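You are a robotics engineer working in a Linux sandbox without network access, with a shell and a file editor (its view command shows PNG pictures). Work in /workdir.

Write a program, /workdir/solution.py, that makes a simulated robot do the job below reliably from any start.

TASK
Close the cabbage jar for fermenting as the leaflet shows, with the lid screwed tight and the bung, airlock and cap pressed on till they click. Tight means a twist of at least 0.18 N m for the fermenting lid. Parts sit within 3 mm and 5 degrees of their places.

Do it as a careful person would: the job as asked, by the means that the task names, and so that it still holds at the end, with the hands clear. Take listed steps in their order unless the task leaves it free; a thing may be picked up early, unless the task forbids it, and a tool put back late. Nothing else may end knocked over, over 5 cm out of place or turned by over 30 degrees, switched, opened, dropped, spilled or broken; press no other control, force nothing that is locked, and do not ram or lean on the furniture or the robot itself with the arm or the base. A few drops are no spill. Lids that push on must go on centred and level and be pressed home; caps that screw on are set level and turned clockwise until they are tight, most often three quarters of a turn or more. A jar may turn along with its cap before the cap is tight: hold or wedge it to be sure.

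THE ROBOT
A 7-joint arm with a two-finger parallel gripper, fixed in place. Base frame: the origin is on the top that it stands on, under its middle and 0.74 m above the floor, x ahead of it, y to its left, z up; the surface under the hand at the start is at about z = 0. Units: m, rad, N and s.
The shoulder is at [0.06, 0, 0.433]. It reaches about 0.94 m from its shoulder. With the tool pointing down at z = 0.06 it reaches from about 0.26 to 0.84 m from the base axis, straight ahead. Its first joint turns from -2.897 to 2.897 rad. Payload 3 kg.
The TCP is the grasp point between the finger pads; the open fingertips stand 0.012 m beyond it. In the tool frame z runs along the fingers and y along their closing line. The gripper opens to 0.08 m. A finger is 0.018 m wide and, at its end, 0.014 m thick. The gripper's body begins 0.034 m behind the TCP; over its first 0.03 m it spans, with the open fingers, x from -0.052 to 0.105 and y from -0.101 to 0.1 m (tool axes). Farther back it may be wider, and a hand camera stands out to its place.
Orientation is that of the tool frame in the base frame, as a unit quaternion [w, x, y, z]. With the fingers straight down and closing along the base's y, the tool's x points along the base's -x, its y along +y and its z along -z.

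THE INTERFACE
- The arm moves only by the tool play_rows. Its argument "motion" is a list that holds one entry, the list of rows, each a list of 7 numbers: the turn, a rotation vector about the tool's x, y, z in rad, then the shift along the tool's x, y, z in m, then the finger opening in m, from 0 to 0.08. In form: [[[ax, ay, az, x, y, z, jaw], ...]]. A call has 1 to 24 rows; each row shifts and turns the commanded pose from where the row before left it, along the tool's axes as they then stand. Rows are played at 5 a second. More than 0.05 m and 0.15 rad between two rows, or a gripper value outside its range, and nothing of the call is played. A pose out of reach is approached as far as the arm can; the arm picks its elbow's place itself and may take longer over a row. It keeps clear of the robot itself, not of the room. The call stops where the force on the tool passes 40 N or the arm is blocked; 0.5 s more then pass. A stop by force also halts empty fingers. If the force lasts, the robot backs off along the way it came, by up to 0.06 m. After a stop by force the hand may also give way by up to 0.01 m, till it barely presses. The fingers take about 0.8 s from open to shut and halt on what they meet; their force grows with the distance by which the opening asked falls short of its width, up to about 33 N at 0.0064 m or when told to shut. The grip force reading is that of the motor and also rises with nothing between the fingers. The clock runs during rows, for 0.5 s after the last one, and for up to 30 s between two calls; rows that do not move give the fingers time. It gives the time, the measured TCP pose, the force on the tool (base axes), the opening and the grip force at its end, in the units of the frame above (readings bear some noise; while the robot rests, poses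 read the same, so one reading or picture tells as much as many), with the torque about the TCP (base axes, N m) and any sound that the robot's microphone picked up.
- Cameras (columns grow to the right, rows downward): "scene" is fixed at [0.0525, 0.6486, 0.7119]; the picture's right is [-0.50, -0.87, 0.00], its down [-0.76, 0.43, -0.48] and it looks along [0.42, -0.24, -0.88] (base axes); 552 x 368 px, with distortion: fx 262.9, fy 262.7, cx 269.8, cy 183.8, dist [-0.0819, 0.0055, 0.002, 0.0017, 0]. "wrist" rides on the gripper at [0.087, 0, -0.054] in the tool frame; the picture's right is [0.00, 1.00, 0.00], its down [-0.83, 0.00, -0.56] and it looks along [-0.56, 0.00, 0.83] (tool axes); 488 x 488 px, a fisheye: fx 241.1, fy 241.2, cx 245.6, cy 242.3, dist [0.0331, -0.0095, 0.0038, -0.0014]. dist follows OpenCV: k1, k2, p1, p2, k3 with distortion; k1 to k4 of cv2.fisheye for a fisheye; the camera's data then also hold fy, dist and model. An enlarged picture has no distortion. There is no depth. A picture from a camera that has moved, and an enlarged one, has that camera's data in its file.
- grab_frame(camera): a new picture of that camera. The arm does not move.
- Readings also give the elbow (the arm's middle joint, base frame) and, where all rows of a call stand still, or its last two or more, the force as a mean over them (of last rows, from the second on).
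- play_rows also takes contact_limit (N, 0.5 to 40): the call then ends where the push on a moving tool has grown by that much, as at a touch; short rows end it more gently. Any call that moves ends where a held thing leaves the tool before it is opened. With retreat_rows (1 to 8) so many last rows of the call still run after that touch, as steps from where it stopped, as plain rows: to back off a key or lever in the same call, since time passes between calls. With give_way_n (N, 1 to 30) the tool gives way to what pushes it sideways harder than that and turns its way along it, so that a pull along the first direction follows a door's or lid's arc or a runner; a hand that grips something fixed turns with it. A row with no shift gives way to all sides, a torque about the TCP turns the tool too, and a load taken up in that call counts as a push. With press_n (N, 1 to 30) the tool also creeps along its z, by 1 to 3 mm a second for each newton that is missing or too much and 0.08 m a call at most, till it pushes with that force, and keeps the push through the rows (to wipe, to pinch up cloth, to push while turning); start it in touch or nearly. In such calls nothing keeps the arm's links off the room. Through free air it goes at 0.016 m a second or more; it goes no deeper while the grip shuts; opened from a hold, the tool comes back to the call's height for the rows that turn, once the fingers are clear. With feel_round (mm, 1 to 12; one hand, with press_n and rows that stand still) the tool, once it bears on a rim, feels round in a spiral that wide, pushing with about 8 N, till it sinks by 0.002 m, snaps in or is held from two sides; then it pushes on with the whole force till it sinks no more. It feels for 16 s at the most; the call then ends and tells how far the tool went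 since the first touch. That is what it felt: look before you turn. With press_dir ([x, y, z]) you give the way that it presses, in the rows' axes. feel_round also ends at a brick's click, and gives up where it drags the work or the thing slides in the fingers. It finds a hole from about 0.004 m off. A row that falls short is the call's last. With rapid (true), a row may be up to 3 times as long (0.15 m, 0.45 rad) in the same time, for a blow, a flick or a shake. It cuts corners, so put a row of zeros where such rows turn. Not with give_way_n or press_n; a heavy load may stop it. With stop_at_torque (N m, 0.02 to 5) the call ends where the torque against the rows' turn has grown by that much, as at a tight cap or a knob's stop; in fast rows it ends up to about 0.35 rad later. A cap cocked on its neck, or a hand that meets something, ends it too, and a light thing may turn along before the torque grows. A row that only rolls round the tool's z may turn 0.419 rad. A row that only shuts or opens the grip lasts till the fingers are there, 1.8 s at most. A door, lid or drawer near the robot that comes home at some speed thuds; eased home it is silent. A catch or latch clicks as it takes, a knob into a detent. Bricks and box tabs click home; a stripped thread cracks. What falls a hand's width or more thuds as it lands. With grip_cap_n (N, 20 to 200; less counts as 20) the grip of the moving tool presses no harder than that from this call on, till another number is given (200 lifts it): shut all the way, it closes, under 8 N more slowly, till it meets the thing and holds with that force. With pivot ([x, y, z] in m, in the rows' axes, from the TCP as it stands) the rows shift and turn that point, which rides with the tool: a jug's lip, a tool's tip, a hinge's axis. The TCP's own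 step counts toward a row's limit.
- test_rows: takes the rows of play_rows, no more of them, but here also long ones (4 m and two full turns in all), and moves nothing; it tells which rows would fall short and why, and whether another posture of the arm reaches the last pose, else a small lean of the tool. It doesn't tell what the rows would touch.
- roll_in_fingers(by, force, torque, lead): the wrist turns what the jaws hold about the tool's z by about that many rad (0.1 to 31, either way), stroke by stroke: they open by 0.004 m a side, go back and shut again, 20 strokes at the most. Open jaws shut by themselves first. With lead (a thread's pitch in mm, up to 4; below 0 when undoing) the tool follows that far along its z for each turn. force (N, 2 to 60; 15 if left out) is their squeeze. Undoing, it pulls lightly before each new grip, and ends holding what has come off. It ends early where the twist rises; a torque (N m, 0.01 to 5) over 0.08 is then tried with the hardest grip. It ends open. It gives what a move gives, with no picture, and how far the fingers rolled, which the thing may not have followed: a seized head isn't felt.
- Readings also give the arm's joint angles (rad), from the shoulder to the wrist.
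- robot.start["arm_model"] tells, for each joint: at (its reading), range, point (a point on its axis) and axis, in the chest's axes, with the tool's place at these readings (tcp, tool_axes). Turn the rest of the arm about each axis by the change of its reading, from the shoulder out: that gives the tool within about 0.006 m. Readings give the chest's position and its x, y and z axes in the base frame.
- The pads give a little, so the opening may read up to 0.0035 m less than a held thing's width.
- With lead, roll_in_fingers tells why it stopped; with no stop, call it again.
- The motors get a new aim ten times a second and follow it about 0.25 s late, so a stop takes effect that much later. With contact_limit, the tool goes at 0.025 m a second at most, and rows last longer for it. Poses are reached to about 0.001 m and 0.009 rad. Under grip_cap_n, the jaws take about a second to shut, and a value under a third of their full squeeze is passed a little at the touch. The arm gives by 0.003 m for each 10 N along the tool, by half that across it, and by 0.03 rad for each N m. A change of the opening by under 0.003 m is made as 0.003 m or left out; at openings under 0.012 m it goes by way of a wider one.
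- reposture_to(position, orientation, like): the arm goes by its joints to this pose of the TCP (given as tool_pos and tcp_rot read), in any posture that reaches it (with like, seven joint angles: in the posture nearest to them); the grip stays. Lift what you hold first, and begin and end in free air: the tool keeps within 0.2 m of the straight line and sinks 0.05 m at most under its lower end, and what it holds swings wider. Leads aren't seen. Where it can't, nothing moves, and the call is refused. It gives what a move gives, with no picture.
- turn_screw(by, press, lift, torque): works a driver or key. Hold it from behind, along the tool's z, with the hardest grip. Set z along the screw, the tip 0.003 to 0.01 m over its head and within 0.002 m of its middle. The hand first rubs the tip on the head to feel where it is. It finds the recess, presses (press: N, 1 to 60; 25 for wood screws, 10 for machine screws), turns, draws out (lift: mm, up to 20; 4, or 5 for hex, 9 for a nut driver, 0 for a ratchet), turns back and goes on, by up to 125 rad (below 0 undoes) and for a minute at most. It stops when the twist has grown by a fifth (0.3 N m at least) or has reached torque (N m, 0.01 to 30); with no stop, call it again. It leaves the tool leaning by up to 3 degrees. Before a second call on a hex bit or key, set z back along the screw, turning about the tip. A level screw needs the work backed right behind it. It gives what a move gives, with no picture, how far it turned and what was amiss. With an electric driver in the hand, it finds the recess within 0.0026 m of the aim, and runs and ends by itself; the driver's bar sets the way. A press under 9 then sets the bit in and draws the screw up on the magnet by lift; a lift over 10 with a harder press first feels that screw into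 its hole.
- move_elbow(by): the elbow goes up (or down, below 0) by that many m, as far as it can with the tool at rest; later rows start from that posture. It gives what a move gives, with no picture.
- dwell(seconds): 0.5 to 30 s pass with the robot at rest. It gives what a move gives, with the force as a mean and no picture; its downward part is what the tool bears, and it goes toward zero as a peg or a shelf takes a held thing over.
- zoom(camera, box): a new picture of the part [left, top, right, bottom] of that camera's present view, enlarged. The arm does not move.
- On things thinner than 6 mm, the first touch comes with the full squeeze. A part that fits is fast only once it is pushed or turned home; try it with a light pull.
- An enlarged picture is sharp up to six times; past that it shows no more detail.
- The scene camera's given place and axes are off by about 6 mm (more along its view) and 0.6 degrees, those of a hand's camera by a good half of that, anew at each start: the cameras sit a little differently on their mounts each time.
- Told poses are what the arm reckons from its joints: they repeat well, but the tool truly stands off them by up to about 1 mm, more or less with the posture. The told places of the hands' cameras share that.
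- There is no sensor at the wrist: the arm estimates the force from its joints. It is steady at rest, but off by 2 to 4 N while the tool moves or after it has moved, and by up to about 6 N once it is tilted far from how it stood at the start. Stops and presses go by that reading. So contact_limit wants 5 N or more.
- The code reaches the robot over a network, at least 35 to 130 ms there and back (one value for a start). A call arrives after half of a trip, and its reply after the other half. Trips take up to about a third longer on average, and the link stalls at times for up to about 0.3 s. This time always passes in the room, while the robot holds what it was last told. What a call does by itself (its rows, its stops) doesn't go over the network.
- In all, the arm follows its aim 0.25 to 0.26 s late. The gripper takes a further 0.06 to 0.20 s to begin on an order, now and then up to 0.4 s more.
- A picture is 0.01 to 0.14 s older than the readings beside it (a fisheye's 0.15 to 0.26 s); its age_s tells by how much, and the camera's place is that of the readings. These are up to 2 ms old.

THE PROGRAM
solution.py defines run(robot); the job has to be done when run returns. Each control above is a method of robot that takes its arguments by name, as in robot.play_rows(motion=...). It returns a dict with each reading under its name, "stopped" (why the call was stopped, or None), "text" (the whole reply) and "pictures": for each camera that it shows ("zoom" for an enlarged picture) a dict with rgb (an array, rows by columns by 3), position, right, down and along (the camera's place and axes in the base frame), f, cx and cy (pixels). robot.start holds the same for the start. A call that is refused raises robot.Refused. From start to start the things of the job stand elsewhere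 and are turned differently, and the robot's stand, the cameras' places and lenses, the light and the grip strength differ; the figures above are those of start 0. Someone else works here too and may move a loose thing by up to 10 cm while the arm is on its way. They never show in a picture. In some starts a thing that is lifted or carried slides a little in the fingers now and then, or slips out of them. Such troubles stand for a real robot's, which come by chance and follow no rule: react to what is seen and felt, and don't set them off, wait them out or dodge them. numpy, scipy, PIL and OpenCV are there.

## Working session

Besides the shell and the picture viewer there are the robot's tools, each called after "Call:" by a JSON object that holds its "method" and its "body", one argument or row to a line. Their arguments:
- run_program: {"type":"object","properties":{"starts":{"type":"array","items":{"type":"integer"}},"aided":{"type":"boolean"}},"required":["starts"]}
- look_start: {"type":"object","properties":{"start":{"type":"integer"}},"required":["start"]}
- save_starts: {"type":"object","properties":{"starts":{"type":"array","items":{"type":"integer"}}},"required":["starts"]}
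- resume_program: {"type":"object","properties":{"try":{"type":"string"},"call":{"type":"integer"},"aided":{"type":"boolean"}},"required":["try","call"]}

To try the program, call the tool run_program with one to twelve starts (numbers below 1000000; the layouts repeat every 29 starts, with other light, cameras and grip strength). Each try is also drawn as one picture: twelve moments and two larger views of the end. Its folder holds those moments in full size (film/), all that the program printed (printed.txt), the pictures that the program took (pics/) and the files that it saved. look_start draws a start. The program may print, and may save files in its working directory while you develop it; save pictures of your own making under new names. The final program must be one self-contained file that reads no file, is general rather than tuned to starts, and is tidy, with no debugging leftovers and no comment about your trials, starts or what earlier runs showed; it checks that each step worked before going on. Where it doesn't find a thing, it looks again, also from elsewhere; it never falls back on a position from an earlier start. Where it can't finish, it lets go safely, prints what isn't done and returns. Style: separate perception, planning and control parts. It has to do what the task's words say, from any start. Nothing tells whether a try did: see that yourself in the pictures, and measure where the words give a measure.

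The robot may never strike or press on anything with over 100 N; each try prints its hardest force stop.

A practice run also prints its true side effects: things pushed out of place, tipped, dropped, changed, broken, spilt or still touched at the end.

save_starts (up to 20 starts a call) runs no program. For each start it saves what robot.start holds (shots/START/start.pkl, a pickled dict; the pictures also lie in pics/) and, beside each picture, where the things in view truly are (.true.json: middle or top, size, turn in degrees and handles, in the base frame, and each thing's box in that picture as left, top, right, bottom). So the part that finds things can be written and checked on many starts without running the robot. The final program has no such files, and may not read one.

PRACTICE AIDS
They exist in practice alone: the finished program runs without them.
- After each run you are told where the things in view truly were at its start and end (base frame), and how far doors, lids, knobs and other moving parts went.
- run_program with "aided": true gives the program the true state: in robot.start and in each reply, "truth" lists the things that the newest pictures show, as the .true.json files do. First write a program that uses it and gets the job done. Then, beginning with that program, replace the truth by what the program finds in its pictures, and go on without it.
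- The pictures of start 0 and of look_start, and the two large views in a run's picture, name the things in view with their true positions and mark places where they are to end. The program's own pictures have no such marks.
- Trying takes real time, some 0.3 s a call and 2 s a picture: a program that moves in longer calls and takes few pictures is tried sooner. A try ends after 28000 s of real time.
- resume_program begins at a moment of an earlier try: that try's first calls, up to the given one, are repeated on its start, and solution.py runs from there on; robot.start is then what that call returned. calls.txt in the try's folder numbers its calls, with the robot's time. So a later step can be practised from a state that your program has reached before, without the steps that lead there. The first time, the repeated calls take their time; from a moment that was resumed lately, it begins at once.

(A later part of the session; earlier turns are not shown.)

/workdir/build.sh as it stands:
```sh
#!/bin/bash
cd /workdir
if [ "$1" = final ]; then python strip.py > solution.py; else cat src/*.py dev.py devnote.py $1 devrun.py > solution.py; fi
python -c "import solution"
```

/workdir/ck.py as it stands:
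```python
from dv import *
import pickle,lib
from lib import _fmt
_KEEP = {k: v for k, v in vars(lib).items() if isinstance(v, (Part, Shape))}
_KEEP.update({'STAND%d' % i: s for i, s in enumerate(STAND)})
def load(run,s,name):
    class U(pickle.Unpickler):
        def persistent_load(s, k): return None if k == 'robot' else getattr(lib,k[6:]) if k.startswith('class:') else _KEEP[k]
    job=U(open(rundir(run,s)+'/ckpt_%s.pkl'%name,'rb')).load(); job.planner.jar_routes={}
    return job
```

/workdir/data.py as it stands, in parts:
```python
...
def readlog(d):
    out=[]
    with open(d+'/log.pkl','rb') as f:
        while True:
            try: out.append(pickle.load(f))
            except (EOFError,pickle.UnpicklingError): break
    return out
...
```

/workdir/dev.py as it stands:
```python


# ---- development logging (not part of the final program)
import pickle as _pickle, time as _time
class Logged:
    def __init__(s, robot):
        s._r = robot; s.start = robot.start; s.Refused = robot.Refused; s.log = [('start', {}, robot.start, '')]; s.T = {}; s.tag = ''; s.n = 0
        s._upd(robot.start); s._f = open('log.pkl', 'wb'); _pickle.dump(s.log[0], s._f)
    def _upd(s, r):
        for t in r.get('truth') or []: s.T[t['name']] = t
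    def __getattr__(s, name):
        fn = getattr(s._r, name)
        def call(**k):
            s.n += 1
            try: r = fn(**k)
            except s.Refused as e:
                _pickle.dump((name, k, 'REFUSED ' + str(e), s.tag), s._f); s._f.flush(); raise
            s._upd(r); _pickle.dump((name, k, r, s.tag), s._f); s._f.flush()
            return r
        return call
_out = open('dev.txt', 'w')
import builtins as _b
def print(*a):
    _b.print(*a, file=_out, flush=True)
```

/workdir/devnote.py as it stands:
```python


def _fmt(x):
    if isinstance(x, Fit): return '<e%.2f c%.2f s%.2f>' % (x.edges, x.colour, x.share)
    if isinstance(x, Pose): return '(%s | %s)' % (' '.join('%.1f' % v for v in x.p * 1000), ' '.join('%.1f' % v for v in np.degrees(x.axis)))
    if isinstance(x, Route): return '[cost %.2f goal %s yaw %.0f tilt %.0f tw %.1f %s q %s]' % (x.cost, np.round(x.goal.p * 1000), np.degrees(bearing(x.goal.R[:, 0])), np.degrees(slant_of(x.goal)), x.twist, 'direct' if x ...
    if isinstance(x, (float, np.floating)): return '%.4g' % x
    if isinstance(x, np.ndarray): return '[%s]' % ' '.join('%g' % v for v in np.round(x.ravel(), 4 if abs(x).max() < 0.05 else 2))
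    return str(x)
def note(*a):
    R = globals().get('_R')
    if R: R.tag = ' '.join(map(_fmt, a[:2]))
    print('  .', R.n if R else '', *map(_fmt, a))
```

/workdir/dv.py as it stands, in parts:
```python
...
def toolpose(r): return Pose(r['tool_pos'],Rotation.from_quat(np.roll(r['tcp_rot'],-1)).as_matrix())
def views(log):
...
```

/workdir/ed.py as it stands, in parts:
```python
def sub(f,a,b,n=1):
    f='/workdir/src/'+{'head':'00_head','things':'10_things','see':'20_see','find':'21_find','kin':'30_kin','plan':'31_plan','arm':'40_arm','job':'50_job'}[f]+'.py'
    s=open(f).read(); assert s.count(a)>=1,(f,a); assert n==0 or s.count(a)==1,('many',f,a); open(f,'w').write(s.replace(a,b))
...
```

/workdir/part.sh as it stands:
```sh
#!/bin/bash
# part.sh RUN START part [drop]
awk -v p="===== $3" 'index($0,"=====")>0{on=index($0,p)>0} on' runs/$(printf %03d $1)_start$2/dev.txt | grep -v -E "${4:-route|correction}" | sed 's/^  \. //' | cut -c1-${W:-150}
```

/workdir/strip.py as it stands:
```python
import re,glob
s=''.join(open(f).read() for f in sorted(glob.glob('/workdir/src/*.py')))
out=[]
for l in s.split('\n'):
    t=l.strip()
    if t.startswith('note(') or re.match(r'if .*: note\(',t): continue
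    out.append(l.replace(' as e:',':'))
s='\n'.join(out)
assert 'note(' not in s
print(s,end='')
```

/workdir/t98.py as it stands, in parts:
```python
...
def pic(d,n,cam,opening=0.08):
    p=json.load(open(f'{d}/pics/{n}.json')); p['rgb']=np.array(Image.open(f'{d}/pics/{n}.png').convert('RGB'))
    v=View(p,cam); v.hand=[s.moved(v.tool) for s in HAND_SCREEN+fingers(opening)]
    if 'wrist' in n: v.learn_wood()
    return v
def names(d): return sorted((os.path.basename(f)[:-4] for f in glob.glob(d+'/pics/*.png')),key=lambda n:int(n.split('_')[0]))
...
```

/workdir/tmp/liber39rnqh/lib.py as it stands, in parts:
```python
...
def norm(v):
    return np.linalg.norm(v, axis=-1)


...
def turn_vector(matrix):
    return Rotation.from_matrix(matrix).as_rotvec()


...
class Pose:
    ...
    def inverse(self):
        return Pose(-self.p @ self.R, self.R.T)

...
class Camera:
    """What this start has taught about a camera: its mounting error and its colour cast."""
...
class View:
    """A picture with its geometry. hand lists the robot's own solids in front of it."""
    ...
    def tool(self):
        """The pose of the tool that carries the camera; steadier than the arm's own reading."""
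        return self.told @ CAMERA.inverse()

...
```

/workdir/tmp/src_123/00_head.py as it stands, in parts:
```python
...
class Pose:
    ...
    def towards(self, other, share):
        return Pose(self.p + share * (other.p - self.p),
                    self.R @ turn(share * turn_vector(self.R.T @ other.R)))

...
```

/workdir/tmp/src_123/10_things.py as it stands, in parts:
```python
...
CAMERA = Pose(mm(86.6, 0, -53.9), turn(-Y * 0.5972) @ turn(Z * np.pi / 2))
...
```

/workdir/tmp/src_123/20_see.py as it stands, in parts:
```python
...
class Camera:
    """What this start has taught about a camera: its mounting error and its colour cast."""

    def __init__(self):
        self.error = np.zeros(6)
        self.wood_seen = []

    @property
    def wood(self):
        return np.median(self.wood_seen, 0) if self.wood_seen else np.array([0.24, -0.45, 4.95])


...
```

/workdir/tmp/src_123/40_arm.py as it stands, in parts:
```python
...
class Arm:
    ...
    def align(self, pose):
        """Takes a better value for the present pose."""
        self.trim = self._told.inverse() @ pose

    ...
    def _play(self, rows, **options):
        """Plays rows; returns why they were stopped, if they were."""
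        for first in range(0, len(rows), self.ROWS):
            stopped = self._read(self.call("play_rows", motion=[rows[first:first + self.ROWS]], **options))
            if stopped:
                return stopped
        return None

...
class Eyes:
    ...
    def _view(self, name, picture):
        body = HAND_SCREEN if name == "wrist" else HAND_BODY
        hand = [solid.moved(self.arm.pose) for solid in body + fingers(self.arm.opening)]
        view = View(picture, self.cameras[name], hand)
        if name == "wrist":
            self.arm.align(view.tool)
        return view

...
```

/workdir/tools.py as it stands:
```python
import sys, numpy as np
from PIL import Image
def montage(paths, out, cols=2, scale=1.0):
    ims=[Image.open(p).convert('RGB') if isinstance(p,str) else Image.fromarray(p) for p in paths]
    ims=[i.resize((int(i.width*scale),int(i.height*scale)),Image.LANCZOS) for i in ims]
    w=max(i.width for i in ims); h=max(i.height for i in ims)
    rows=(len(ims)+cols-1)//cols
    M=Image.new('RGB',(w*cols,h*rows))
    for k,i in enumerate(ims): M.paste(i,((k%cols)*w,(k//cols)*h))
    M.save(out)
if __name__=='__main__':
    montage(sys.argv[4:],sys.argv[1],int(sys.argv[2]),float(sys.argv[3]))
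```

```bash
cd /workdir && cat > t102.py <<'E'
from t98 import *
from lib import _fmt
for f in sorted(glob.glob('shots/*/start.pkl'),key=lambda f:int(f.split('/')[1])):
    r=pickle.load(open(f,'rb')); v=View(r['pictures']['wrist'],Camera()); t=toolpose(r)
    e=t.inverse()@v.tool
    if int(f.split('/')[1])>300 or norm(e.p)>0.0004: print(f,(e.p*1000).round(2),(turn_vector(e.R)*1000).round(1),r['tool_pos'])
print(len(glob.glob('shots/*/start.pkl')))
for d in sorted(glob.glob('runs/12[4-7]_start*')):
    N=[n for n in names(d) if 'zoom' in n][:3]
    print(d,[round(pic(d,n,Camera()).tool.p[2]*1000,1) for n in N])
E
python t102.py 2>&1 | cut -c1-200 | head -60
```

```text
shots/0/start.pkl [-0.52  0.05  0.16] [ 1.5 -0.5  0. ] [0.3823, 0.3907, 0.3962]
shots/2/start.pkl [-0.45 -0.37  0.02] [-1.2 -0.9  1.1] [0.4813, -0.0589, 0.3551]
shots/3/start.pkl [ 0.38 -0.23 -0.07] [ 0.7 -0.5 -0.1] [0.4399, 0.158, 0.3928]
shots/4/start.pkl [0.33 0.57 0.09] [-1.1 -1.3  0.1] [0.0609, 0.3998, 0.3245]
shots/5/start.pkl [ 0.44  0.19 -0.14] [-0.5  0.7 -1.9] [0.0797, -0.4581, 0.3874]
shots/7/start.pkl [ 0.3  -0.5   0.09] [ 0.3 -0.1 -1.4] [0.448, 0.3359, 0.3481]
shots/9/start.pkl [-0.48  0.18  0.33] [ 1.2  0.3 -0.5] [0.2119, 0.4099, 0.3311]
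shots/10/start.pkl [0.2  0.49 0.09] [-0.3 -0.1  1.5] [0.0489, 0.4389, 0.3915]
shots/12/start.pkl [-0.5  -0.43  0.3 ] [ 0.8  0.  -0.1] [0.4794, 0.0747, 0.3716]
shots/13/start.pkl [-0.4  -0.15  0.06] [ 0.8  1.9 -0.3] [0.4734, 0.1058, 0.3134]
shots/313/start.pkl [ 0.33 -0.03  0.24] [ 0.6  0.5 -1.4] [0.443, -0.1972, 0.2904]
shots/316/start.pkl [-1.99  0.39  3.41] [ 0.4  0.2 -0.1] [0.3959, 0.2806, 0.2905]
shots/317/start.pkl [0.22 0.16 0.13] [ 1.1  0.3 -0.3] [0.3215, 0.3632, 0.3119]
shots/318/start.pkl [-0.96 -0.11  0.56] [1.9 0.7 1.3] [0.1655, 0.4558, 0.3604]
19
runs/124_start300 [np.float64(342.6), np.float64(342.3), np.float64(342.5)]
runs/124_start301 [np.float64(343.4), np.float64(343.1), np.float64(343.1)]
runs/124_start302 [np.float64(343.0), np.float64(342.6), np.float64(342.9)]
runs/124_start303 [np.float64(343.0), np.float64(343.3), np.float64(343.2)]
runs/124_start304 [np.float64(343.0), np.float64(342.8), np.float64(342.4)]
runs/125_start305 [np.float64(343.0), np.float64(342.8), np.float64(342.6)]
runs/125_start306 [np.float64(343.2), np.float64(343.2), np.float64(342.6)]
runs/125_start307 [np.float64(342.8), np.float64(342.7), np.float64(343.7)]
runs/125_start308 [np.float64(343.3), np.float64(342.7), np.float64(342.5)]
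runs/125_start309 [np.float64(343.0), np.float64(342.8), np.float64(342.7)]
runs/126_start305 [np.float64(342.7), np.float64(342.9), np.float64(342.7)]
runs/126_start310 [np.float64(342.9), np.float64(342.6), np.float64(343.0)]
runs/126_start311 [np.float64(343.0), np.float64(342.6), np.float64(343.3)]
runs/126_start312 [np.float64(343.0), np.float64(342.9), np.float64(343.3)]
runs/126_start313 [np.float64(342.8), np.float64(342.7), np.float64(343.2)]
runs/127_start314 [np.float64(342.9), np.float64(342.7), np.float64(342.8)]
runs/127_start315 [np.float64(342.8), np.float64(343.4), np.float64(343.1)]
runs/127_start316 [np.float64(339.5), np.float64(339.2), np.float64(339.8)]
runs/127_start317 [np.float64(343.3), np.float64(342.8), np.float64(342.9)]
runs/127_start318 [np.float64(341.7), np.float64(341.9), np.float64(342.4)]
```

```bash
cd /workdir && cat src/00_head.py | sed -n 1,123p; cat ed.py; grep -n "CAMERA" src/*.py
```

```text
"""Close the cabbage jar for fermenting, in the order of the leaflet.

Sections: shared geometry, perception, planning, control, and the job itself.
Lengths are in metres unless they pass through mm(); poses are in the base frame.
"""
import bisect
import contextlib
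import copy
import functools
import itertools
import re
from dataclasses import dataclass, replace

import cv2
import numpy as np
from scipy import ndimage
from scipy.optimize import least_squares
from scipy.spatial.transform import Rotation

# ======================================================================================
# Shared geometry
# ======================================================================================

X, Y, Z = np.eye(3)


class Trouble(Exception):
    """A step did not work out; the message says what was seen or felt."""


class NoWay(Trouble):
    """No route was found that the arm can take, or the robot refused a call."""


class Slip(Trouble):
    """The robot tells of a thing leaving the fingers."""


def mm(*values):
    return np.squeeze(np.array(values, float)) / 1000.0


def norm(v):
    return np.linalg.norm(v, axis=-1)


def unit(v):
    return v / np.maximum(norm(v), 1e-12)[..., None]


def flat(v):
    return np.asarray(v, float) * (1, 1, 0)


def heading(angle):
    return np.stack([np.cos(angle), np.sin(angle), np.zeros_like(angle, float)], -1)


def bearing(v):
    return np.arctan2(v[..., 1], v[..., 0])


def wrap(angle):
    return (angle + np.pi) % (2 * np.pi) - np.pi


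def turn(vector):
    return Rotation.from_rotvec(vector).as_matrix()


def turn_vector(matrix):
    return Rotation.from_matrix(matrix).as_rotvec()


def hand_down(yaw, tilt=0.0):
    """Tool axes with the camera side towards yaw; a positive tilt lifts the camera."""
    x = heading(yaw)
    return np.stack([x, np.cross(-Z, x), -Z], 1) @ turn(Y * tilt)


class Pose:
    """A place and a set of axes (the columns of R)."""

    def __init__(self, p=(0, 0, 0), R=None):
        self.p = np.array(p, float)
        self.R = np.eye(3) if R is None else np.array(R, float)

    def __matmul__(self, other):
        if isinstance(other, Pose):
            return Pose(self.p + self.R @ other.p, self.R @ other.R)
        return np.asarray(other) @ self.R.T + self.p

    def __add__(self, shift):
        return Pose(self.p + shift, self.R)

    @property
    def axis(self):
        return self.R[:, 2]

    @property
    def lean(self):
        return np.arccos(np.clip(self.R[2, 2], -1, 1))

    def inverse(self):
        return Pose(-self.p @ self.R, self.R.T)

    def local(self, points):
        return (points - self.p) @ self.R

    def at_height(self, z):
        return Pose((self.p[0], self.p[1], z), self.R)

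    def turned(self, vector, about=None):
        """This pose after a turn (base axes) about a point, by default its own place."""
        about = self.p if about is None else about
        return Pose(about + turn(vector) @ (self.p - about), turn(vector) @ self.R)

    def towards(self, other, share):
        return Pose(self.p + share * (other.p - self.p),
                    self.R @ turn(share * turn_vector(self.R.T @ other.R)))

    def gap(self, other):
        return norm(other.p - self.p), norm(turn_vector(self.R.T @ other.R))
def sub(f,a,b,n=1):
    f='/workdir/src/'+{'head':'00_head','things':'10_things','see':'20_see','find':'21_find','kin':'30_kin','plan':'31_plan','arm':'40_arm','job':'50_job'}[f]+'.py'
    s=open(f).read(); assert s.count(a)>=1,(f,a); assert n==0 or s.count(a)==1,('many',f,a); open(f,'w').write(s.replace(a,b))
def between(f,a,b,new):
    f='/workdir/src/'+{'head':'00_head','things':'10_things','see':'20_see','find':'21_find','kin':'30_kin','plan':'31_plan','arm':'40_arm','job':'50_job'}[f]+'.py'
    s=open(f).read(); i=s.index(a); j=s.index(b,i) if b else len(s); open(f,'w').write(s[:i]+new+s[j:])
src/10_things.py:246:CAMERA = Pose(mm(86.6, 0, -53.9), turn(-Y * 0.5972) @ turn(Z * np.pi / 2))
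src/20_see.py:53:        return self.told @ CAMERA.inverse()
src/31_plan.py:348:            route.cost += 1.5 * any(solid.hides(part.middle(pose), route.near @ CAMERA.p) for solid in screens)
src/40_arm.py:195:        lens.told = self.arm.pose @ CAMERA
```

```bash
cd /workdir && cat > t103.py <<'E'
from ck import *
from lib import _fmt
for d in sorted(glob.glob('runs/12[36]_start*'))+sorted(glob.glob('runs/102_start*')):
    V=[v for v in views(readlog(d)) if v.cam=='wrist']
    E=np.array([np.r_[(e:=v.reading.inverse()@v.tool).p,turn_vector(e.R)]*1000 for v in V])
    print(d[5:],len(E),'9:',E[:9].mean(0).round(2),'all:',E.mean(0).round(2),'sd',E.std(0).round(1))
E
python t103.py 2>&1 | cut -c1-200 | head -60
```

```text
123_start193 58 9: [ 0.27 -0.07 -0.12 -1.26 -0.38  0.1 ] all: [ 0.12  0.01 -0.04 -0.35 -0.23  0.26] sd [0.4 0.3 0.2 1.2 1.4 0.9]
123_start194 64 9: [ 0.04  0.22 -0.02 -0.54  0.3   1.31] all: [-0.06  0.07 -0.09 -0.32 -0.28  0.91] sd [0.4 0.4 0.2 0.9 0.9 0.8]
123_start196 60 9: [-0.14  0.12 -0.12  0.01  0.8  -0.89] all: [-0.02 -0.03 -0.04 -0.08  0.31 -0.48] sd [0.3 0.3 0.2 0.9 0.9 0.8]
123_start201 63 9: [ 0.22  0.13  0.09  0.52 -0.51 -0.57] all: [ 0.11  0.09  0.02  0.37 -0.44 -0.56] sd [0.2 0.2 0.2 1.5 1.5 0.8]
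123_start202 67 9: [ 0.09 -0.17 -0.02 -0.36  0.57 -1.34] all: [ 0.03 -0.01 -0.08 -0.05  0.3  -1.17] sd [0.3 0.3 0.2 0.9 0.9 0.8]
126_start305 59 9: [ 0.1   0.15 -0.02  0.99 -1.39 -0.08] all: [-0.    0.06  0.07  0.03 -0.14 -0.22] sd [0.3 0.2 0.2 1.6 1.4 0.9]
126_start310 69 9: [ 0.13 -0.27  0.07  0.78  0.55  0.3 ] all: [ 0.17 -0.17  0.13  0.49  0.82  0.43] sd [0.3 0.3 0.2 1.3 1.5 0.9]
126_start311 56 9: [ 0.17  0.1   0.23  0.44  1.63 -0.28] all: [ 0.11  0.02  0.1   0.55  0.22 -0.15] sd [0.3 0.3 0.3 2.2 2.1 0.9]
126_start312 62 9: [ 0.15  0.35  0.06 -0.98  0.41 -0.7 ] all: [ 0.04  0.13  0.04 -0.52  0.05 -1.01] sd [0.4 0.3 0.3 1.2 1.4 0.8]
126_start313 70 9: [ 0.04 -0.18 -0.09  0.62 -0.75 -1.2 ] all: [ 0.13 -0.    0.    0.55 -0.15 -1.41] sd [0.4 0.3 0.3 1.4 1.2 0.7]
102_start193 58 9: [ 0.28 -0.14 -0.03 -1.02 -0.36  0.32] all: [ 0.1  -0.01 -0.01 -0.14 -0.2   0.43] sd [0.3 0.3 0.2 1.6 1.6 1. ]
102_start193193 61 9: [ 0.   -0.23 -0.14  0.32 -0.73 -0.67] all: [ 0.16  0.01 -0.01  0.45 -0.01 -0.39] sd [0.4 0.3 0.2 1.2 1.1 0.7]
102_start194 70 9: [ 0.09  0.2  -0.08 -0.87  0.03  1.59] all: [-0.04  0.04 -0.09 -0.31 -0.21  1.16] sd [0.4 0.3 0.2 1.  1.  0.9]
102_start196 74 9: [-0.1   0.06 -0.08 -0.1   0.03 -0.69] all: [-0.05 -0.01 -0.06 -0.05  0.19 -0.6 ] sd [0.2 0.3 0.2 1.1 0.8 0.9]
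102_start200 58 9: [ 0.11 -0.13  0.12  0.11  0.34  0.18] all: [ 0.08 -0.    0.12 -0.09 -0.05  0.38] sd [0.3 0.2 0.2 0.9 0.8 0.8]
```

```bash
cd /workdir && python - <<'E'
from ed import *
sub('see','''    """What this start has taught about a camera: its mounting error and its colour cast."""

    def __init__(self):
        self.error = np.zeros(6)
        self.wood_seen = []
''','''    """What this start has taught about a camera: its told place on the tool, its error, and its colour cast."""

    def __init__(self):
        self.mount, self.mounts_read = CAMERA, 0
        self.error = np.zeros(6)
        self.wood_seen = []

    def learn_mount(self, mount):
        """Keeps the mean of its told poses in the tool frame, which bear the noise of the arm's readings."""
        self.mounts_read += 1
        self.mount = self.mount.towards(mount, 1 / self.mounts_read)
''')
sub('see','return self.told @ CAMERA.inverse()','return self.told @ self.camera.mount.inverse()')
sub('arm','_told','told',0)
sub('arm','''            self.arm.align(view.tool)''','''            view.camera.learn_mount(self.arm.told.inverse() @ view.told)
            self.arm.align(view.tool)''')
sub('arm','lens.told = self.arm.pose @ CAMERA','lens.told = self.arm.pose @ lens.camera.mount')
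E
grep -n "_told" src/*.py *.py | grep -v solution | head; cat >> devnote.py <<'E'
Camera.mount, Camera.mounts_read = CAMERA, 20
E
cat runs/127_start318/printed.txt | cut -c1-200; ls runs/127_start318/pics/*.png | sed 's/.*\///;s/.png//' | sort -n | tr '\n' ' '; ./build.sh
```

```text
rim seal: it slipped out of the fingers
rim seal: it slipped out of the fingers
rim seal: it slipped out of the fingers
airlock: it slipped out of the fingers
airlock: it slipped out of the fingers
airlock: the fingers shut to 28 mm, which is not the airlock
airlock: the fingers shut to 28 mm, which is not the airlock
airlock: it slipped out of the fingers
airlock: it slipped out of the fingers
airlock: the fingers shut to 28 mm, which is not the airlock
airlock: the hand touched something on its way to the airlock
airlock: the hand touched something on its way to the airlock
airlock: it slipped out of the fingers
Stopped: the airlock could not be put on. Not done: airlock, bell, cap.
000_scene 000_wrist 003_wrist 007_wrist 012_wrist 015_wrist 019_wrist 023_zoom 027_zoom 030_zoom 035_wrist 040_zoom 054_zoom 072_zoom 076_zoom 082_wrist 087_zoom 092_wrist 097_wrist 101_zoom 115_zoom 131_zoom 134_zoom 140_wrist 144_zoom 157_wrist 161_wrist 166_zoom 179_wrist 184_wrist 188_zoom 200_wrist 204_wrist 209_zoom 222_zoom 233_zoom 237_zoom 242_wrist 246_zoom 259_zoom 269_zoom 289_zoom 311_zoom 314_zoom 318_wrist 323_zoom 335_zoom 350_zoom 360_zoom 363_zoom 370_wrist 374_zoom 380_wrist 384_zoom 396_wrist 400_wrist 404_zoom 410_wrist 414_zoom 425_wrist 429_wrist 434_zoom 439_wrist 443_zoom 464_wrist 469_wrist 473_zoom 479_wrist 483_zoom 495_wrist 499_zoom 505_wrist 509_zoom 530_wrist 535_wrist 539_zoom 545_wrist 549_zoom 570_wrist 575_wrist 579_zoom 584_wrist 588_zoom 610_wrist 615_wrist 619_zoom 624_wrist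 628_zoom 641_wrist 645_zoom 650_wrist 654_zoom 665_wrist 669_wrist 674_zoom 679_wrist 683_zoom 694_wrist 699_wrist 704_zoom 709_wrist 713_zoom 725_wrist 729_zoom 735_wrist 739_zoom 749_wrist 753_zoom 765_wrist 769_zoom 
```

Call:
{"method": "look_start", "body": {
  "start": 318
}}

```text
time: 0.0
tool_pos: [0.1655, 0.4558, 0.3604]
tcp_rot: [0.0, 0.0, 1.0, 0.001]
wrist_force: [0.0, 0.0, 0.0]
torque: [0.0, 0.0, 0.0]
opening: 0.08
grasp_force: 0.1
joint angles: [1.286, -0.145, 0.058, 2.433, 0.01, 0.853, 1.335]
elbow: [0.0661, 0.0362, 0.7581]
chest position: [-0.0, -0.0002, 0.433]
chest axes: [[1.0, 0.0, 0.0], [0.0, 1.0, 0.0], [0.0, 0.0, 1.0]]
pictures: runs/130_start318/pics/000_scene.png, runs/130_start318/pics/000_wrist.png
```

```bash
cd /workdir && python - <<'E'
from tools import montage
d='runs/127_start318/pics/'
montage([d+n+'.png' for n in '370_wrist 374_zoom 384_zoom 400_wrist 404_zoom 414_zoom 434_zoom 443_zoom 473_zoom 483_zoom 499_zoom 509_zoom 539_zoom 549_zoom 588_zoom 628_zoom 654_zoom 683_zoom 713_zoom 769_zoom'.split()],'tmp/m318.png',cols=5,scale=0.72)
E
sed -n 345,420p runs/127_start318/calls.txt | tr '\n' ';' | sed 's/play_rows/p/g; s/ s / /g'
```

```text
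345 565.2 p;346 566.8 p;347 567.6 p;348 568.6 p;349 569.8 p;350 570.9 p;351 571.7 p;352 574.2 p;353 576.4 reposture_to;354 577.4 dwell;355 577.5 grab_frame;356 582.4 reposture_to;357 582.4 test_rows;358 583.5 dwell;359 583.5 grab_frame;360 586.4 p;361 587.7 p;362 588.8 dwell;363 588.8 zoom;364 594.4 p;365 595.7 reposture_to;366 595.8 test_rows;367 596.8 dwell;368 596.8 grab_frame;369 599.9 p;370 601.4 p;371 602.5 dwell;372 602.5 zoom;373 605.6 p;374 607.1 p;375 608.0 p;376 609.1 p;377 610.1 p;378 611.2 p;379 612.1 p;380 614.9 p;381 617.3 reposture_to;382 618.4 dwell;383 618.4 grab_frame;384 622.8 reposture_to;385 622.8 test_rows;386 623.9 dwell;387 623.9 grab_frame;388 626.6 p;389 627.9 p;390 628.9 dwell;391 629.0 zoom;392 634.2 p;393 635.4 reposture_to;394 635.4 test_rows;395 636.5 dwell;396 636.5 grab_frame;397 639.3 p;398 640.7 p;399 641.7 dwell;400 641.8 zoom;401 644.8 p;402 646.3 p;403 647.2 p;404 648.9 p;405 650.3 p;406 657.7 p;407 659.9 p;408 662.1 reposture_to;409 662.2 test_rows;410 663.5 p;411 664.9 p;412 667.4 p;413 668.9 p;414 670.1 p;415 671.4 p;416 674.0 p;417 679.7 reposture_to;418 679.8 test_rows;419 680.8 dwell;420 680.9 grab_frame;
```

View /workdir/tmp/m318.png

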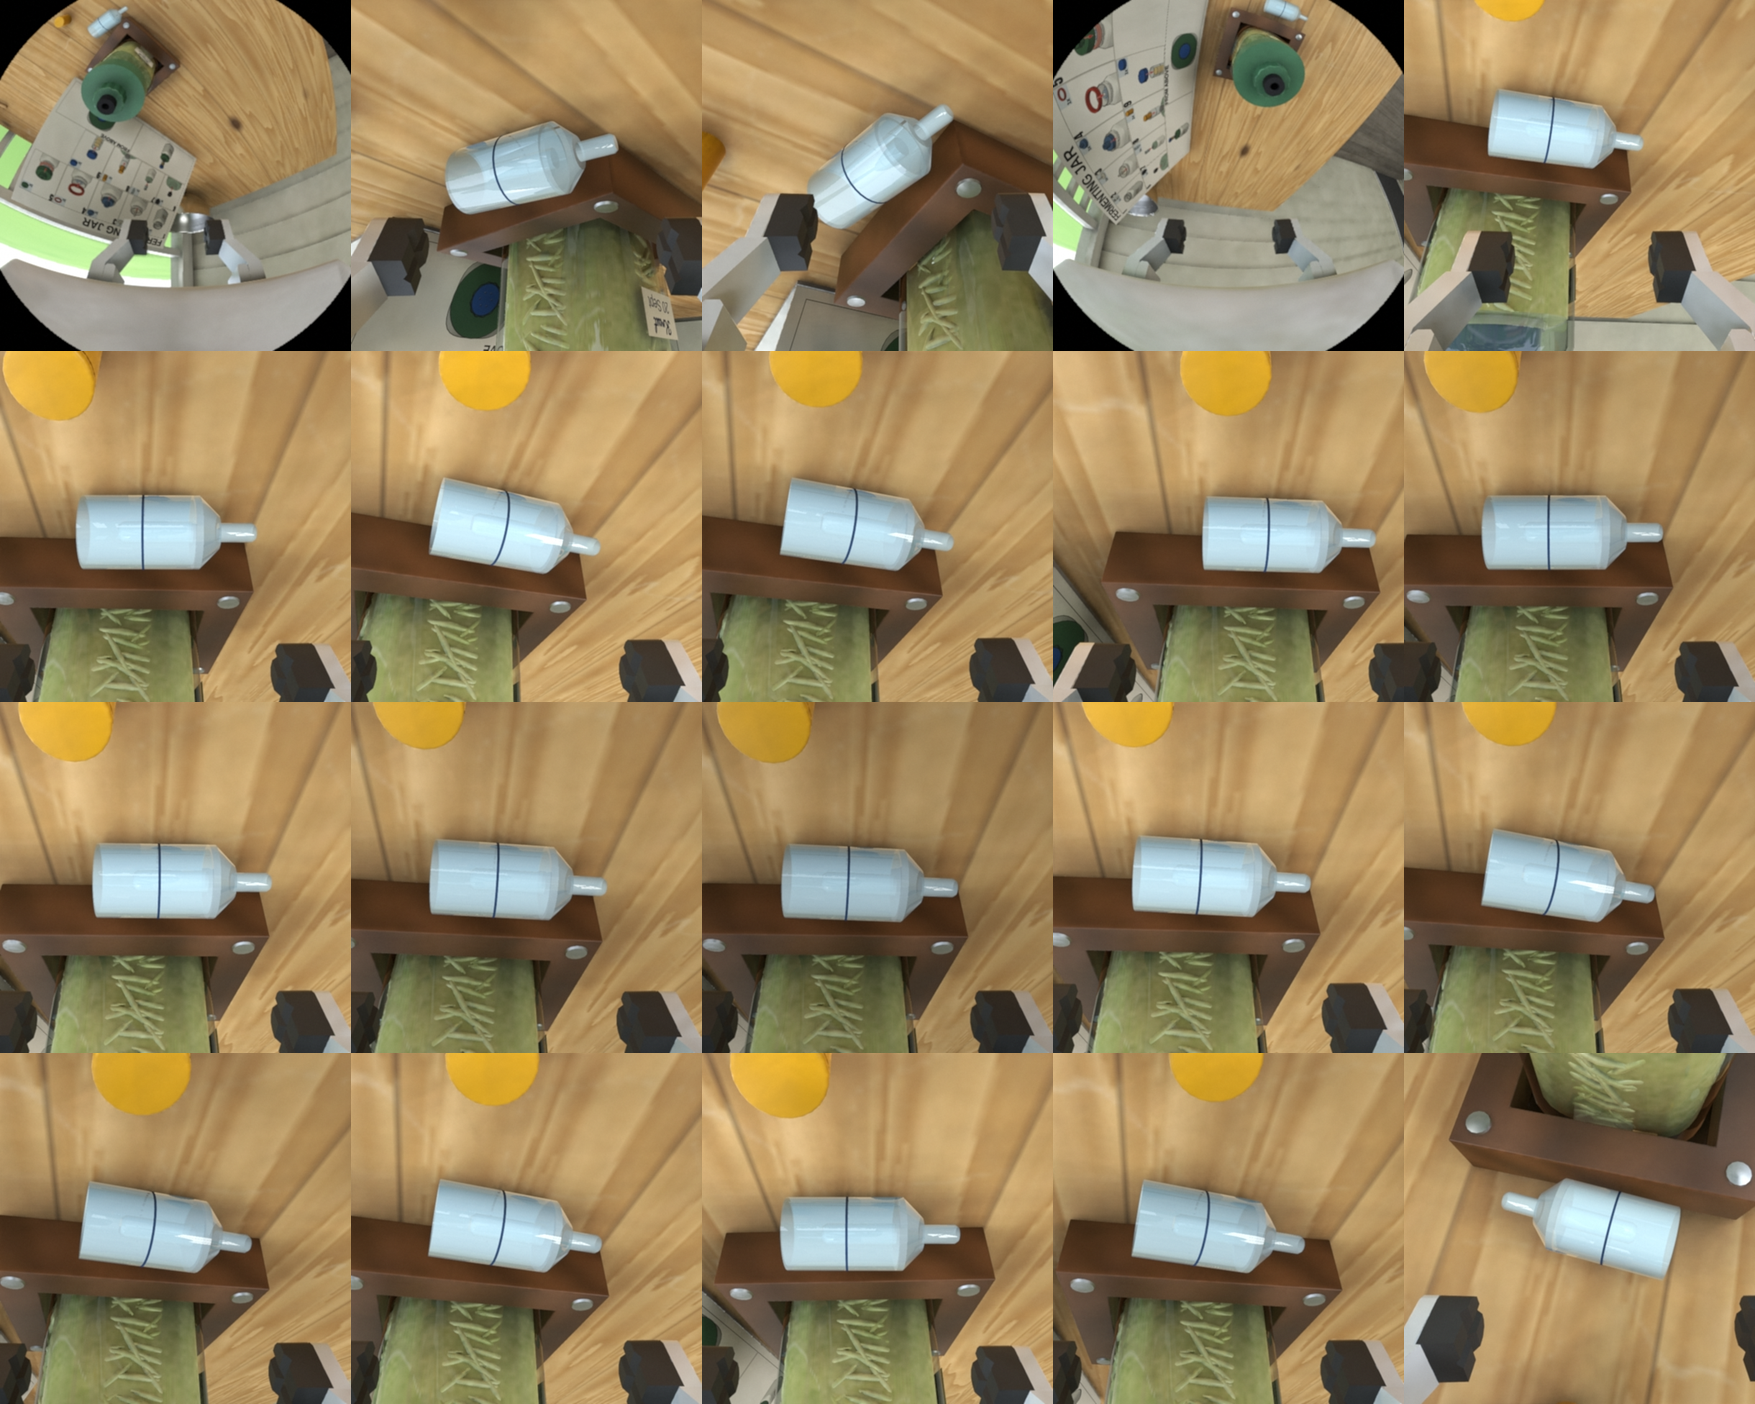

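```bash
cd /workdir && python - <<'E'
from tools import montage
d='runs/127_start318/pics/'
montage([d+n+'.png' for n in '003_wrist 015_wrist 019_wrist 396_wrist 425_wrist 464_wrist 495_wrist 530_wrist 570_wrist 610_wrist 665_wrist 765_wrist'.split()],'tmp/m318.png',cols=4,scale=1)
E
sed -n 420,520p runs/127_start318/calls.txt | tr '\n' ';' | sed 's/play_rows/p/g; s/ s / /g'; cat res.py x6.py x10.py x38.py
```

```text
420 680.9 grab_frame;421 685.0 reposture_to;422 686.8 reposture_to;423 686.8 test_rows;424 687.9 dwell;425 688.0 grab_frame;426 690.6 p;427 691.9 p;428 693.0 dwell;429 693.0 zoom;430 698.1 p;431 699.3 reposture_to;432 699.4 test_rows;433 700.4 dwell;434 700.4 grab_frame;435 703.5 p;436 705.0 p;437 706.1 dwell;438 706.1 zoom;439 709.2 p;440 710.7 p;441 711.6 p;442 713.2 p;443 714.5 p;444 715.8 p;445 717.0 p;446 719.7 p;447 721.0 reposture_to;448 721.1 test_rows;449 722.1 dwell;450 722.2 grab_frame;451 725.2 p;452 726.7 p;453 727.8 dwell;454 727.8 zoom;455 756.6 p;456 758.2 reposture_to;457 758.2 test_rows;458 759.3 dwell;459 759.3 grab_frame;460 762.3 p;461 763.6 p;462 764.7 dwell;463 764.7 zoom;464 767.6 p;465 769.1 p;466 770.0 p;467 775.6 p;468 776.9 p;469 784.1 p;470 786.1 p;471 788.5 reposture_to;472 788.5 test_rows;473 789.9 p;474 791.2 p;475 793.8 p;476 795.4 p;477 796.7 p;478 798.0 p;479 800.6 p;480 805.9 reposture_to;481 806.0 test_rows;482 807.0 dwell;483 807.1 grab_frame;484 811.2 reposture_to;485 813.0 reposture_to;486 813.1 test_rows;487 814.1 dwell;488 814.2 grab_frame;489 817.2 p;490 818.8 p;491 819.8 dwell;492 819.9 zoom;493 844.3 p;494 845.9 reposture_to;495 846.0 test_rows;496 847.0 dwell;497 847.0 grab_frame;498 849.8 p;499 851.3 p;500 852.3 dwell;501 852.4 zoom;502 855.3 p;503 856.9 p;504 857.8 p;505 863.3 p;506 864.7 p;507 872.0 p;508 874.3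 p;509 876.5 reposture_to;510 876.5 test_rows;511 877.9 p;512 879.4 p;513 882.0 p;514 883.5 p;515 884.8 p;516 886.2 p;517 888.7 p;518 894.2 reposture_to;519 894.2 test_rows;520 895.3 dwell;
def _resume(robot):
    import glob
    t, p = robot.start['time'], robot.start['tool_pos']
    best_ = None
    for path in sorted(glob.glob('/workdir/runs/*/ckpt_*.pkl'), reverse=True):
        try: meta = _pickle.load(open(path + '.meta', 'rb'))
        except Exception: continue
        d = abs(meta[0] - t) / 1000 + norm(np.array(meta[1]) - p) + 0.01 * norm(np.array(meta[2]) - robot.start['joint angles'])
        if best_ is None or d < best_[0]: best_ = d, path
    note('resume from', best_, t)
    job = _load(best_[1], robot)
    job.arm.reading = robot.start
    job.arm.slipped = False; job.planner.mishaps = []; job.planner.jar_routes = {}
    w = job.world
    if not hasattr(w, 'wall'):
        place, across = w.leaflet.p, w.leaflet.R[:, 1]
        w.wall = w.table.edge(place, across * np.sign(across @ (place - w.holder.p)))
    name = best_[1].split('ckpt_')[1][:-4]
    return job, [part for part in PARTS[[p.name.split()[-1] for p in PARTS].index(name):]]

def run(robot):
    job, todo = _resume(robot)
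    job.planner.jar_routes = {}
    try:
        while todo:
            note("=====", todo[0].name)
            job.complete(todo[0])
            todo.pop(0)
        print("The jar is closed.")
    except Trouble as trouble:
        print(f"Stopped: {trouble}. Not done: {', '.join(part.name for part in todo)}.")

def run(robot):
    job, todo = _resume(robot)
    job.planner.jar_routes = {}
    note("=====", todo[0].name)
    job.complete(todo[0])
    print("done")

def run(robot):
    arm = Arm(robot); arm.jaw = 0.028
    def show(tag):
        T = {t['name'].split()[-1]: t for t in robot.grab_frame(camera="scene").get('truth') or []}
        T.update({t['name'].split()[-1]: t for t in robot.grab_frame(camera="wrist").get('truth') or []})
        print(tag, np.round(arm.pose.p * 1000, 1), arm.reading['wrist_force'], arm.opening, arm.clicked, (arm.reading['stopped'] or '')[:30])
        print('  ', *[(k[:3], *np.round(np.array(T[k]['centre']) * 1000).astype(int).tolist()) for k in ('airlock', 'bung', 'disc', 'weight') if k in T])
    show('start')
    robot.zoom(camera='wrist', box=[195, 60, 295, 160])
    for force in (6, 10, 15, 20, 25):
        arm.press(force, np.zeros(3)); show('press %d' % force)
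        if arm.clicked: break
    robot.zoom(camera='wrist', box=[195, 60, 295, 160])
```

View /workdir/tmp/m318.png

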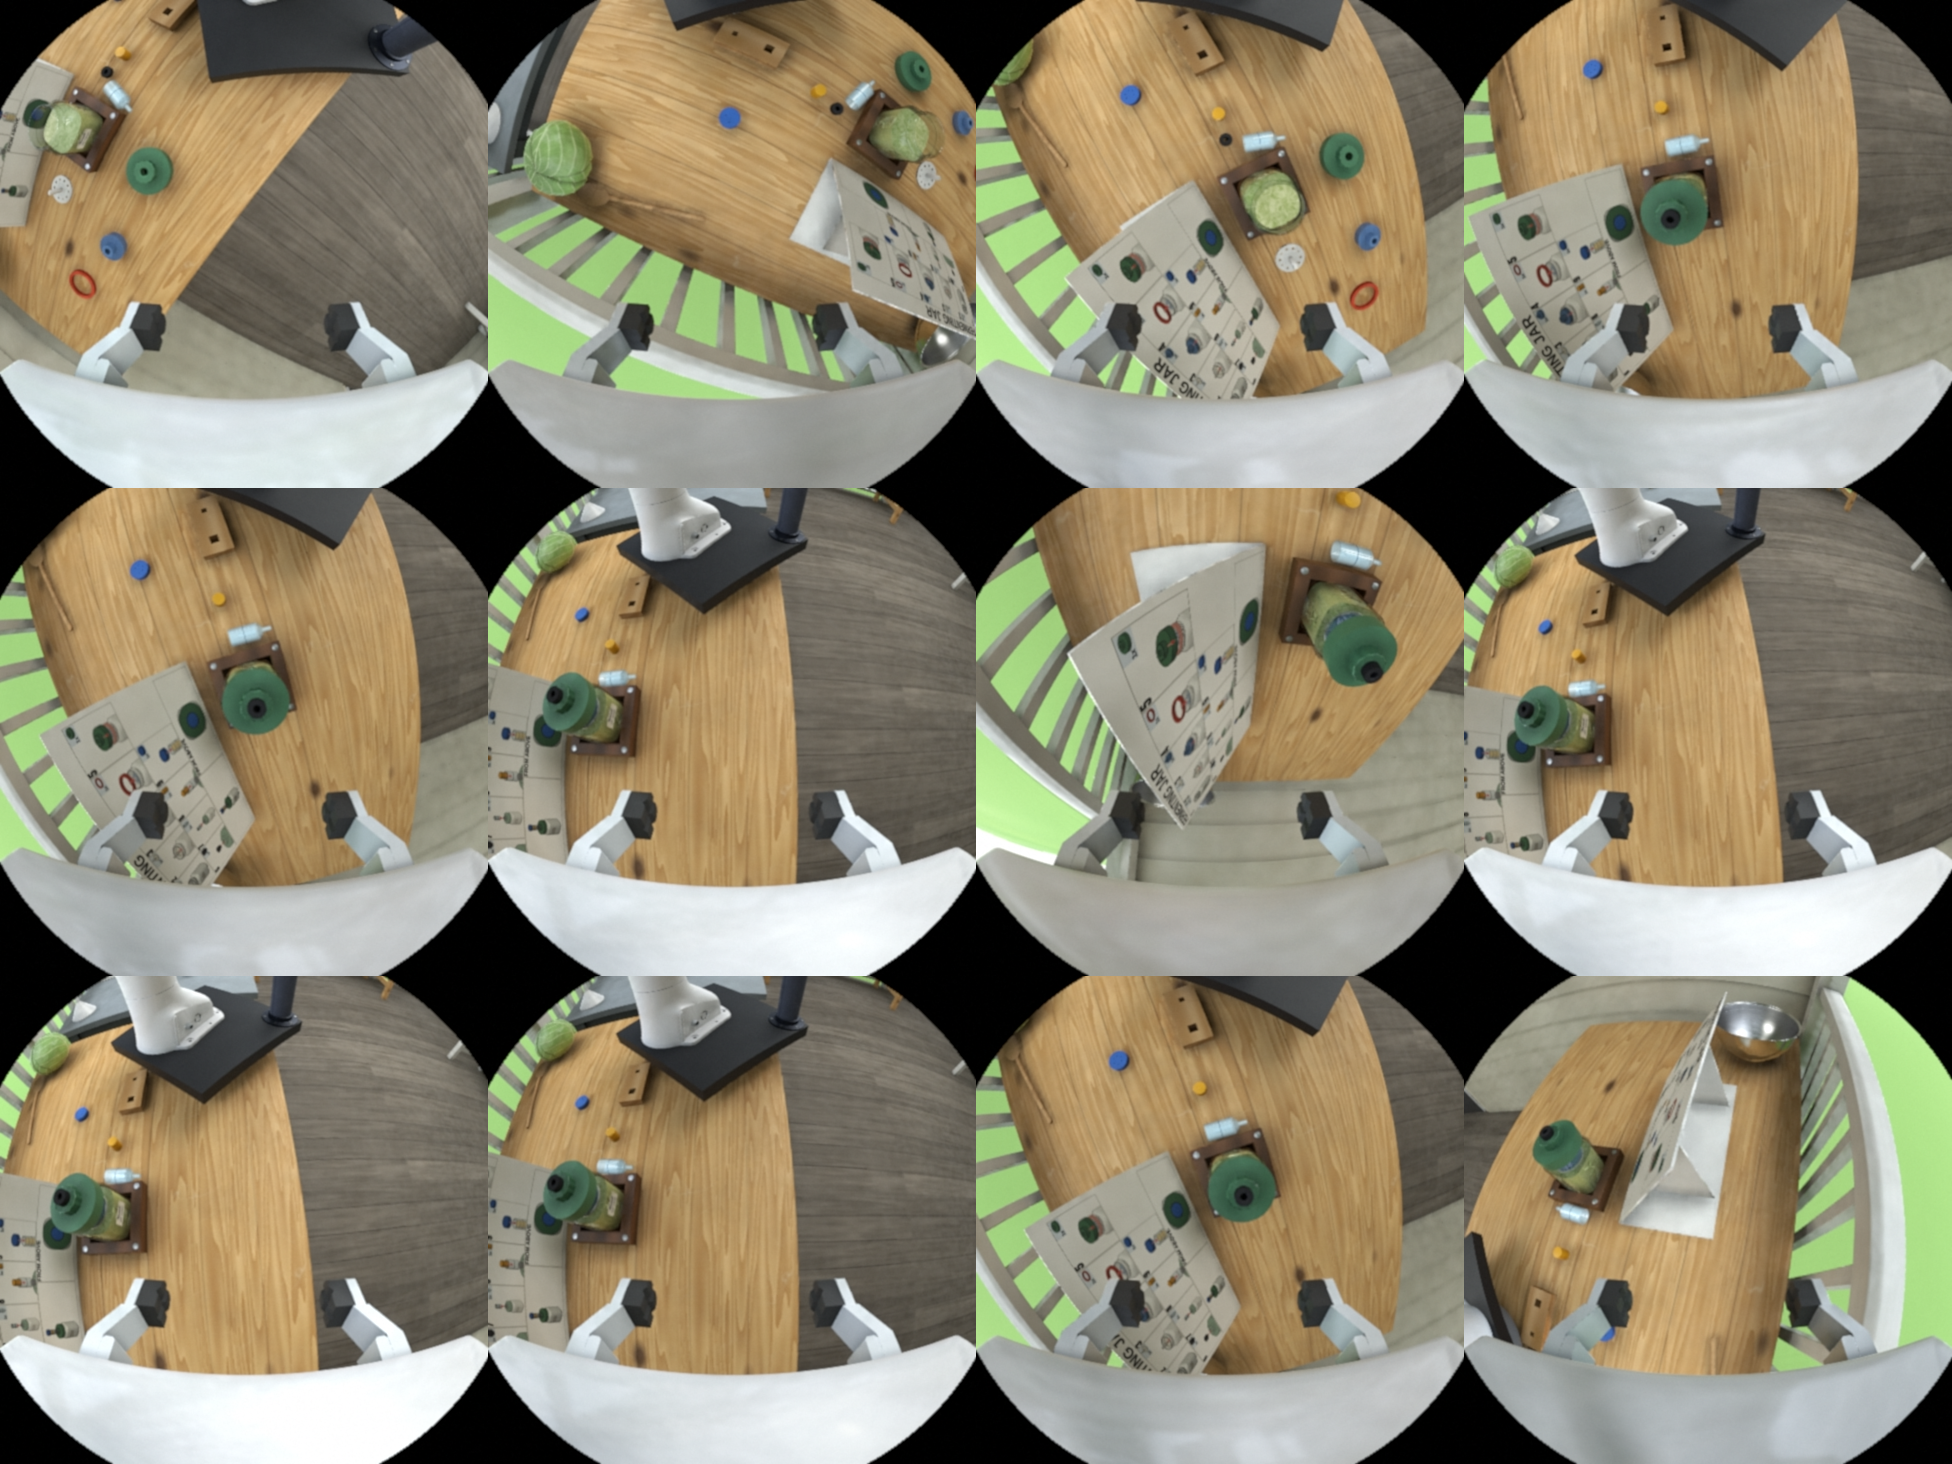

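```bash
cd /workdir; grep -H "gripped airlock" runs/*/dev.txt | awk '$6>0.036 || $6<0.030 {print}' | cut -c1-140 | tail -30; grep -h "gripped airlock" runs/*/dev.txt | wc -l; for s in 28 57 144 202 115 86; do for d in runs/*_start$s; do [ -f $d/dev.txt ] && echo $d; done; done 2>/dev/null | tr '\n' ' '; W=170 ./part.sh 123 202 airlock 'lowered|at mouth|pressed|eased' | head -30
```

```text
runs/046_start1/dev.txt:  . 323 gripped airlock 0.0644 29 [-0.0002 0 0]
runs/087_start78/dev.txt:  . 359 gripped airlock 0.0277 0.1 [0.0003 0.0001 -0.0005]
runs/087_start78/dev.txt:  . 378 gripped airlock 0.0277 0.1 [-0.0004 -0.0005 0.0003]
runs/088_start117/dev.txt:  . 283 gripped airlock 0.0643 39.7 [0 0.0002 0.0002]
runs/095_start124/dev.txt:  . 234 gripped airlock 0.0601 28.7 [-0.0005 0.0003 0]
runs/099_start144/dev.txt:  . 289 gripped airlock 0.0254 1.3 [-0.001 -0.0003 0.0004]
runs/099_start144/dev.txt:  . 315 gripped airlock 0.061 41.2 [-0.0002 0.0002 -0.0002]
runs/100_start1016/dev.txt:  . 280 gripped airlock 0.0642 28.9 [0.0001 -0.0003 -0.0002]
runs/123_start202/dev.txt:  . 299 gripped airlock 0.0646 33.7 [-0.0002 -0.0005 -0]
334
runs/087_start57 runs/099_start144 runs/123_start202 257 ===== airlock
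257 route [cost 10.92 goal [320. 193.  17.] yaw 166 tilt -0 tw 0.0 REGRIP q [ 0.6 -0.5 -0.   2.8 -0.   0.8  0.9]] (-1, -1)
265 close look airlock <e0.91 c0.65 s0.97> 1.6<e0.91 c0.65 s0.97> 1.6<e0.91 c0.65 s0.97>
265 correction 0.001317 0.01158 0.002119
265 route [cost 12.40 goal [324. 185.  18.] yaw 180 tilt -20 tw 0.0 REGRIP q [ 2.3 -1.2 -1.3  2.5 -1.5  1.5  1.7]] (-1, -1)
275 close look airlock <e0.92 c0.63 s1.00> 1.6<e0.92 c0.63 s1.00> 1.6<e0.92 c0.63 s1.00>
275 correction 0.0003601 0.001009 0.004892
279 gripped airlock 0.0338 30.1 [-0.0034 -0.0019 -0.0003]
airlock: it slipped out of the fingers
283 route [cost 0.42 goal [396. 251. 400.] yaw -143 tilt 13 tw 0.0 direct q [ 0.6 -0.2 -0.   2.4  0.   1.2 -0. ]] (-1, -1)
287 located airlock <e0.64 c0.60 s1.00> (304.7 179.4 17.0 | 46.7 -33.1 0.0) 1
287 route [cost 6.07 goal [341. 148.  17.] yaw -155 tilt -0 tw 0.0 REGRIP q [ 0.5 -0.5 -0.   2.8 -0.   0.8  0.1]] (-1, -1)
295 close look airlock <e0.91 c0.69 s1.00> 1.6<e0.91 c0.69 s1.00> 1.6<e0.91 c0.69 s1.00>
295 correction 0.002833 0.0141 0.01041
299 gripped airlock 0.0646 33.7 [-0.0002 -0.0005 -0]
300 route [cost 0.42 goal [304. 442.  17.] yaw -150 tilt 0 tw 0.0 direct q [ 1.1 -0.  -0.   2.3 -0.   0.8  0.5]] (-2, -3)
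310 route [cost 1.25 goal [316. 440.  18.] yaw 150 tilt 46 tw 0.0 direct q [ 0.8  0.2 -0.1  2.2  0.8  1.3  0.8]] (-1, -1)
318 close look airlock <e0.97 c0.52 s1.00> 1.6<e0.97 c0.52 s1.00> 1.6<e0.97 c0.52 s1.00>
318 correction 0.01294 0.01718 0.05
318 route [cost 1.25 goal [322. 451.  18.] yaw 151 tilt 46 tw 0.0 direct q [ 0.8  0.2 -0.1  2.1  0.8  1.3  0.8]] (-1, -1)
327 close look airlock <e0.97 c0.53 s1.00> 1.6<e0.96 c0.53 s1.00> 1.6<e0.97 c0.53 s1.00>
327 correction 0.0001771 6.266e-06 0.05
331 gripped airlock 0.0329 19.9 [-0 0.0004 -0.0001]
332 route [cost 0.42 goal [436. 216. 226.] yaw 30 tilt -44 tw 0.0 direct q [ 0.5  0.2 -0.   1.9 -0.   1.8 -3.1]] (-2, -4)
339 in hand airlock <e0.79 c0.53 s0.78> shift [0.5 0.42 -0.92] turn [-0.17 0.82 0.16] 0.79/0.8 0.75/1.5
345 route [cost 0.42 goal [435. 215. 226.] yaw -135 tilt 0 tw 0.0 direct q [ 0.5 -0.2 -0.   2.6  0.   0.8 -0.3]] (-1, -1)
359 gripped airlock 0.034 26.5 [-0.0006 -0.0006 -0.0002]
365 route [cost 0.42 goal [435. 216. 343.] yaw -90 tilt 0 tw 0.0 direct q [ 0.5 -0.2 -0.   2.6  0.   0.8 -1. ]] (-1, -1)
370 route [cost 0.92 goal [435. 216. 343.] yaw 90 tilt 0 tw 0.0 direct q [-0.2 -0.3  0.8  2.6  0.3  0.8  1.9]] (-1, -1)
373 on jar airlock <e0.88 c0.61 s1.00> (-0.2 -0.1 0.0 | 0.6 0.1 57.3)
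```

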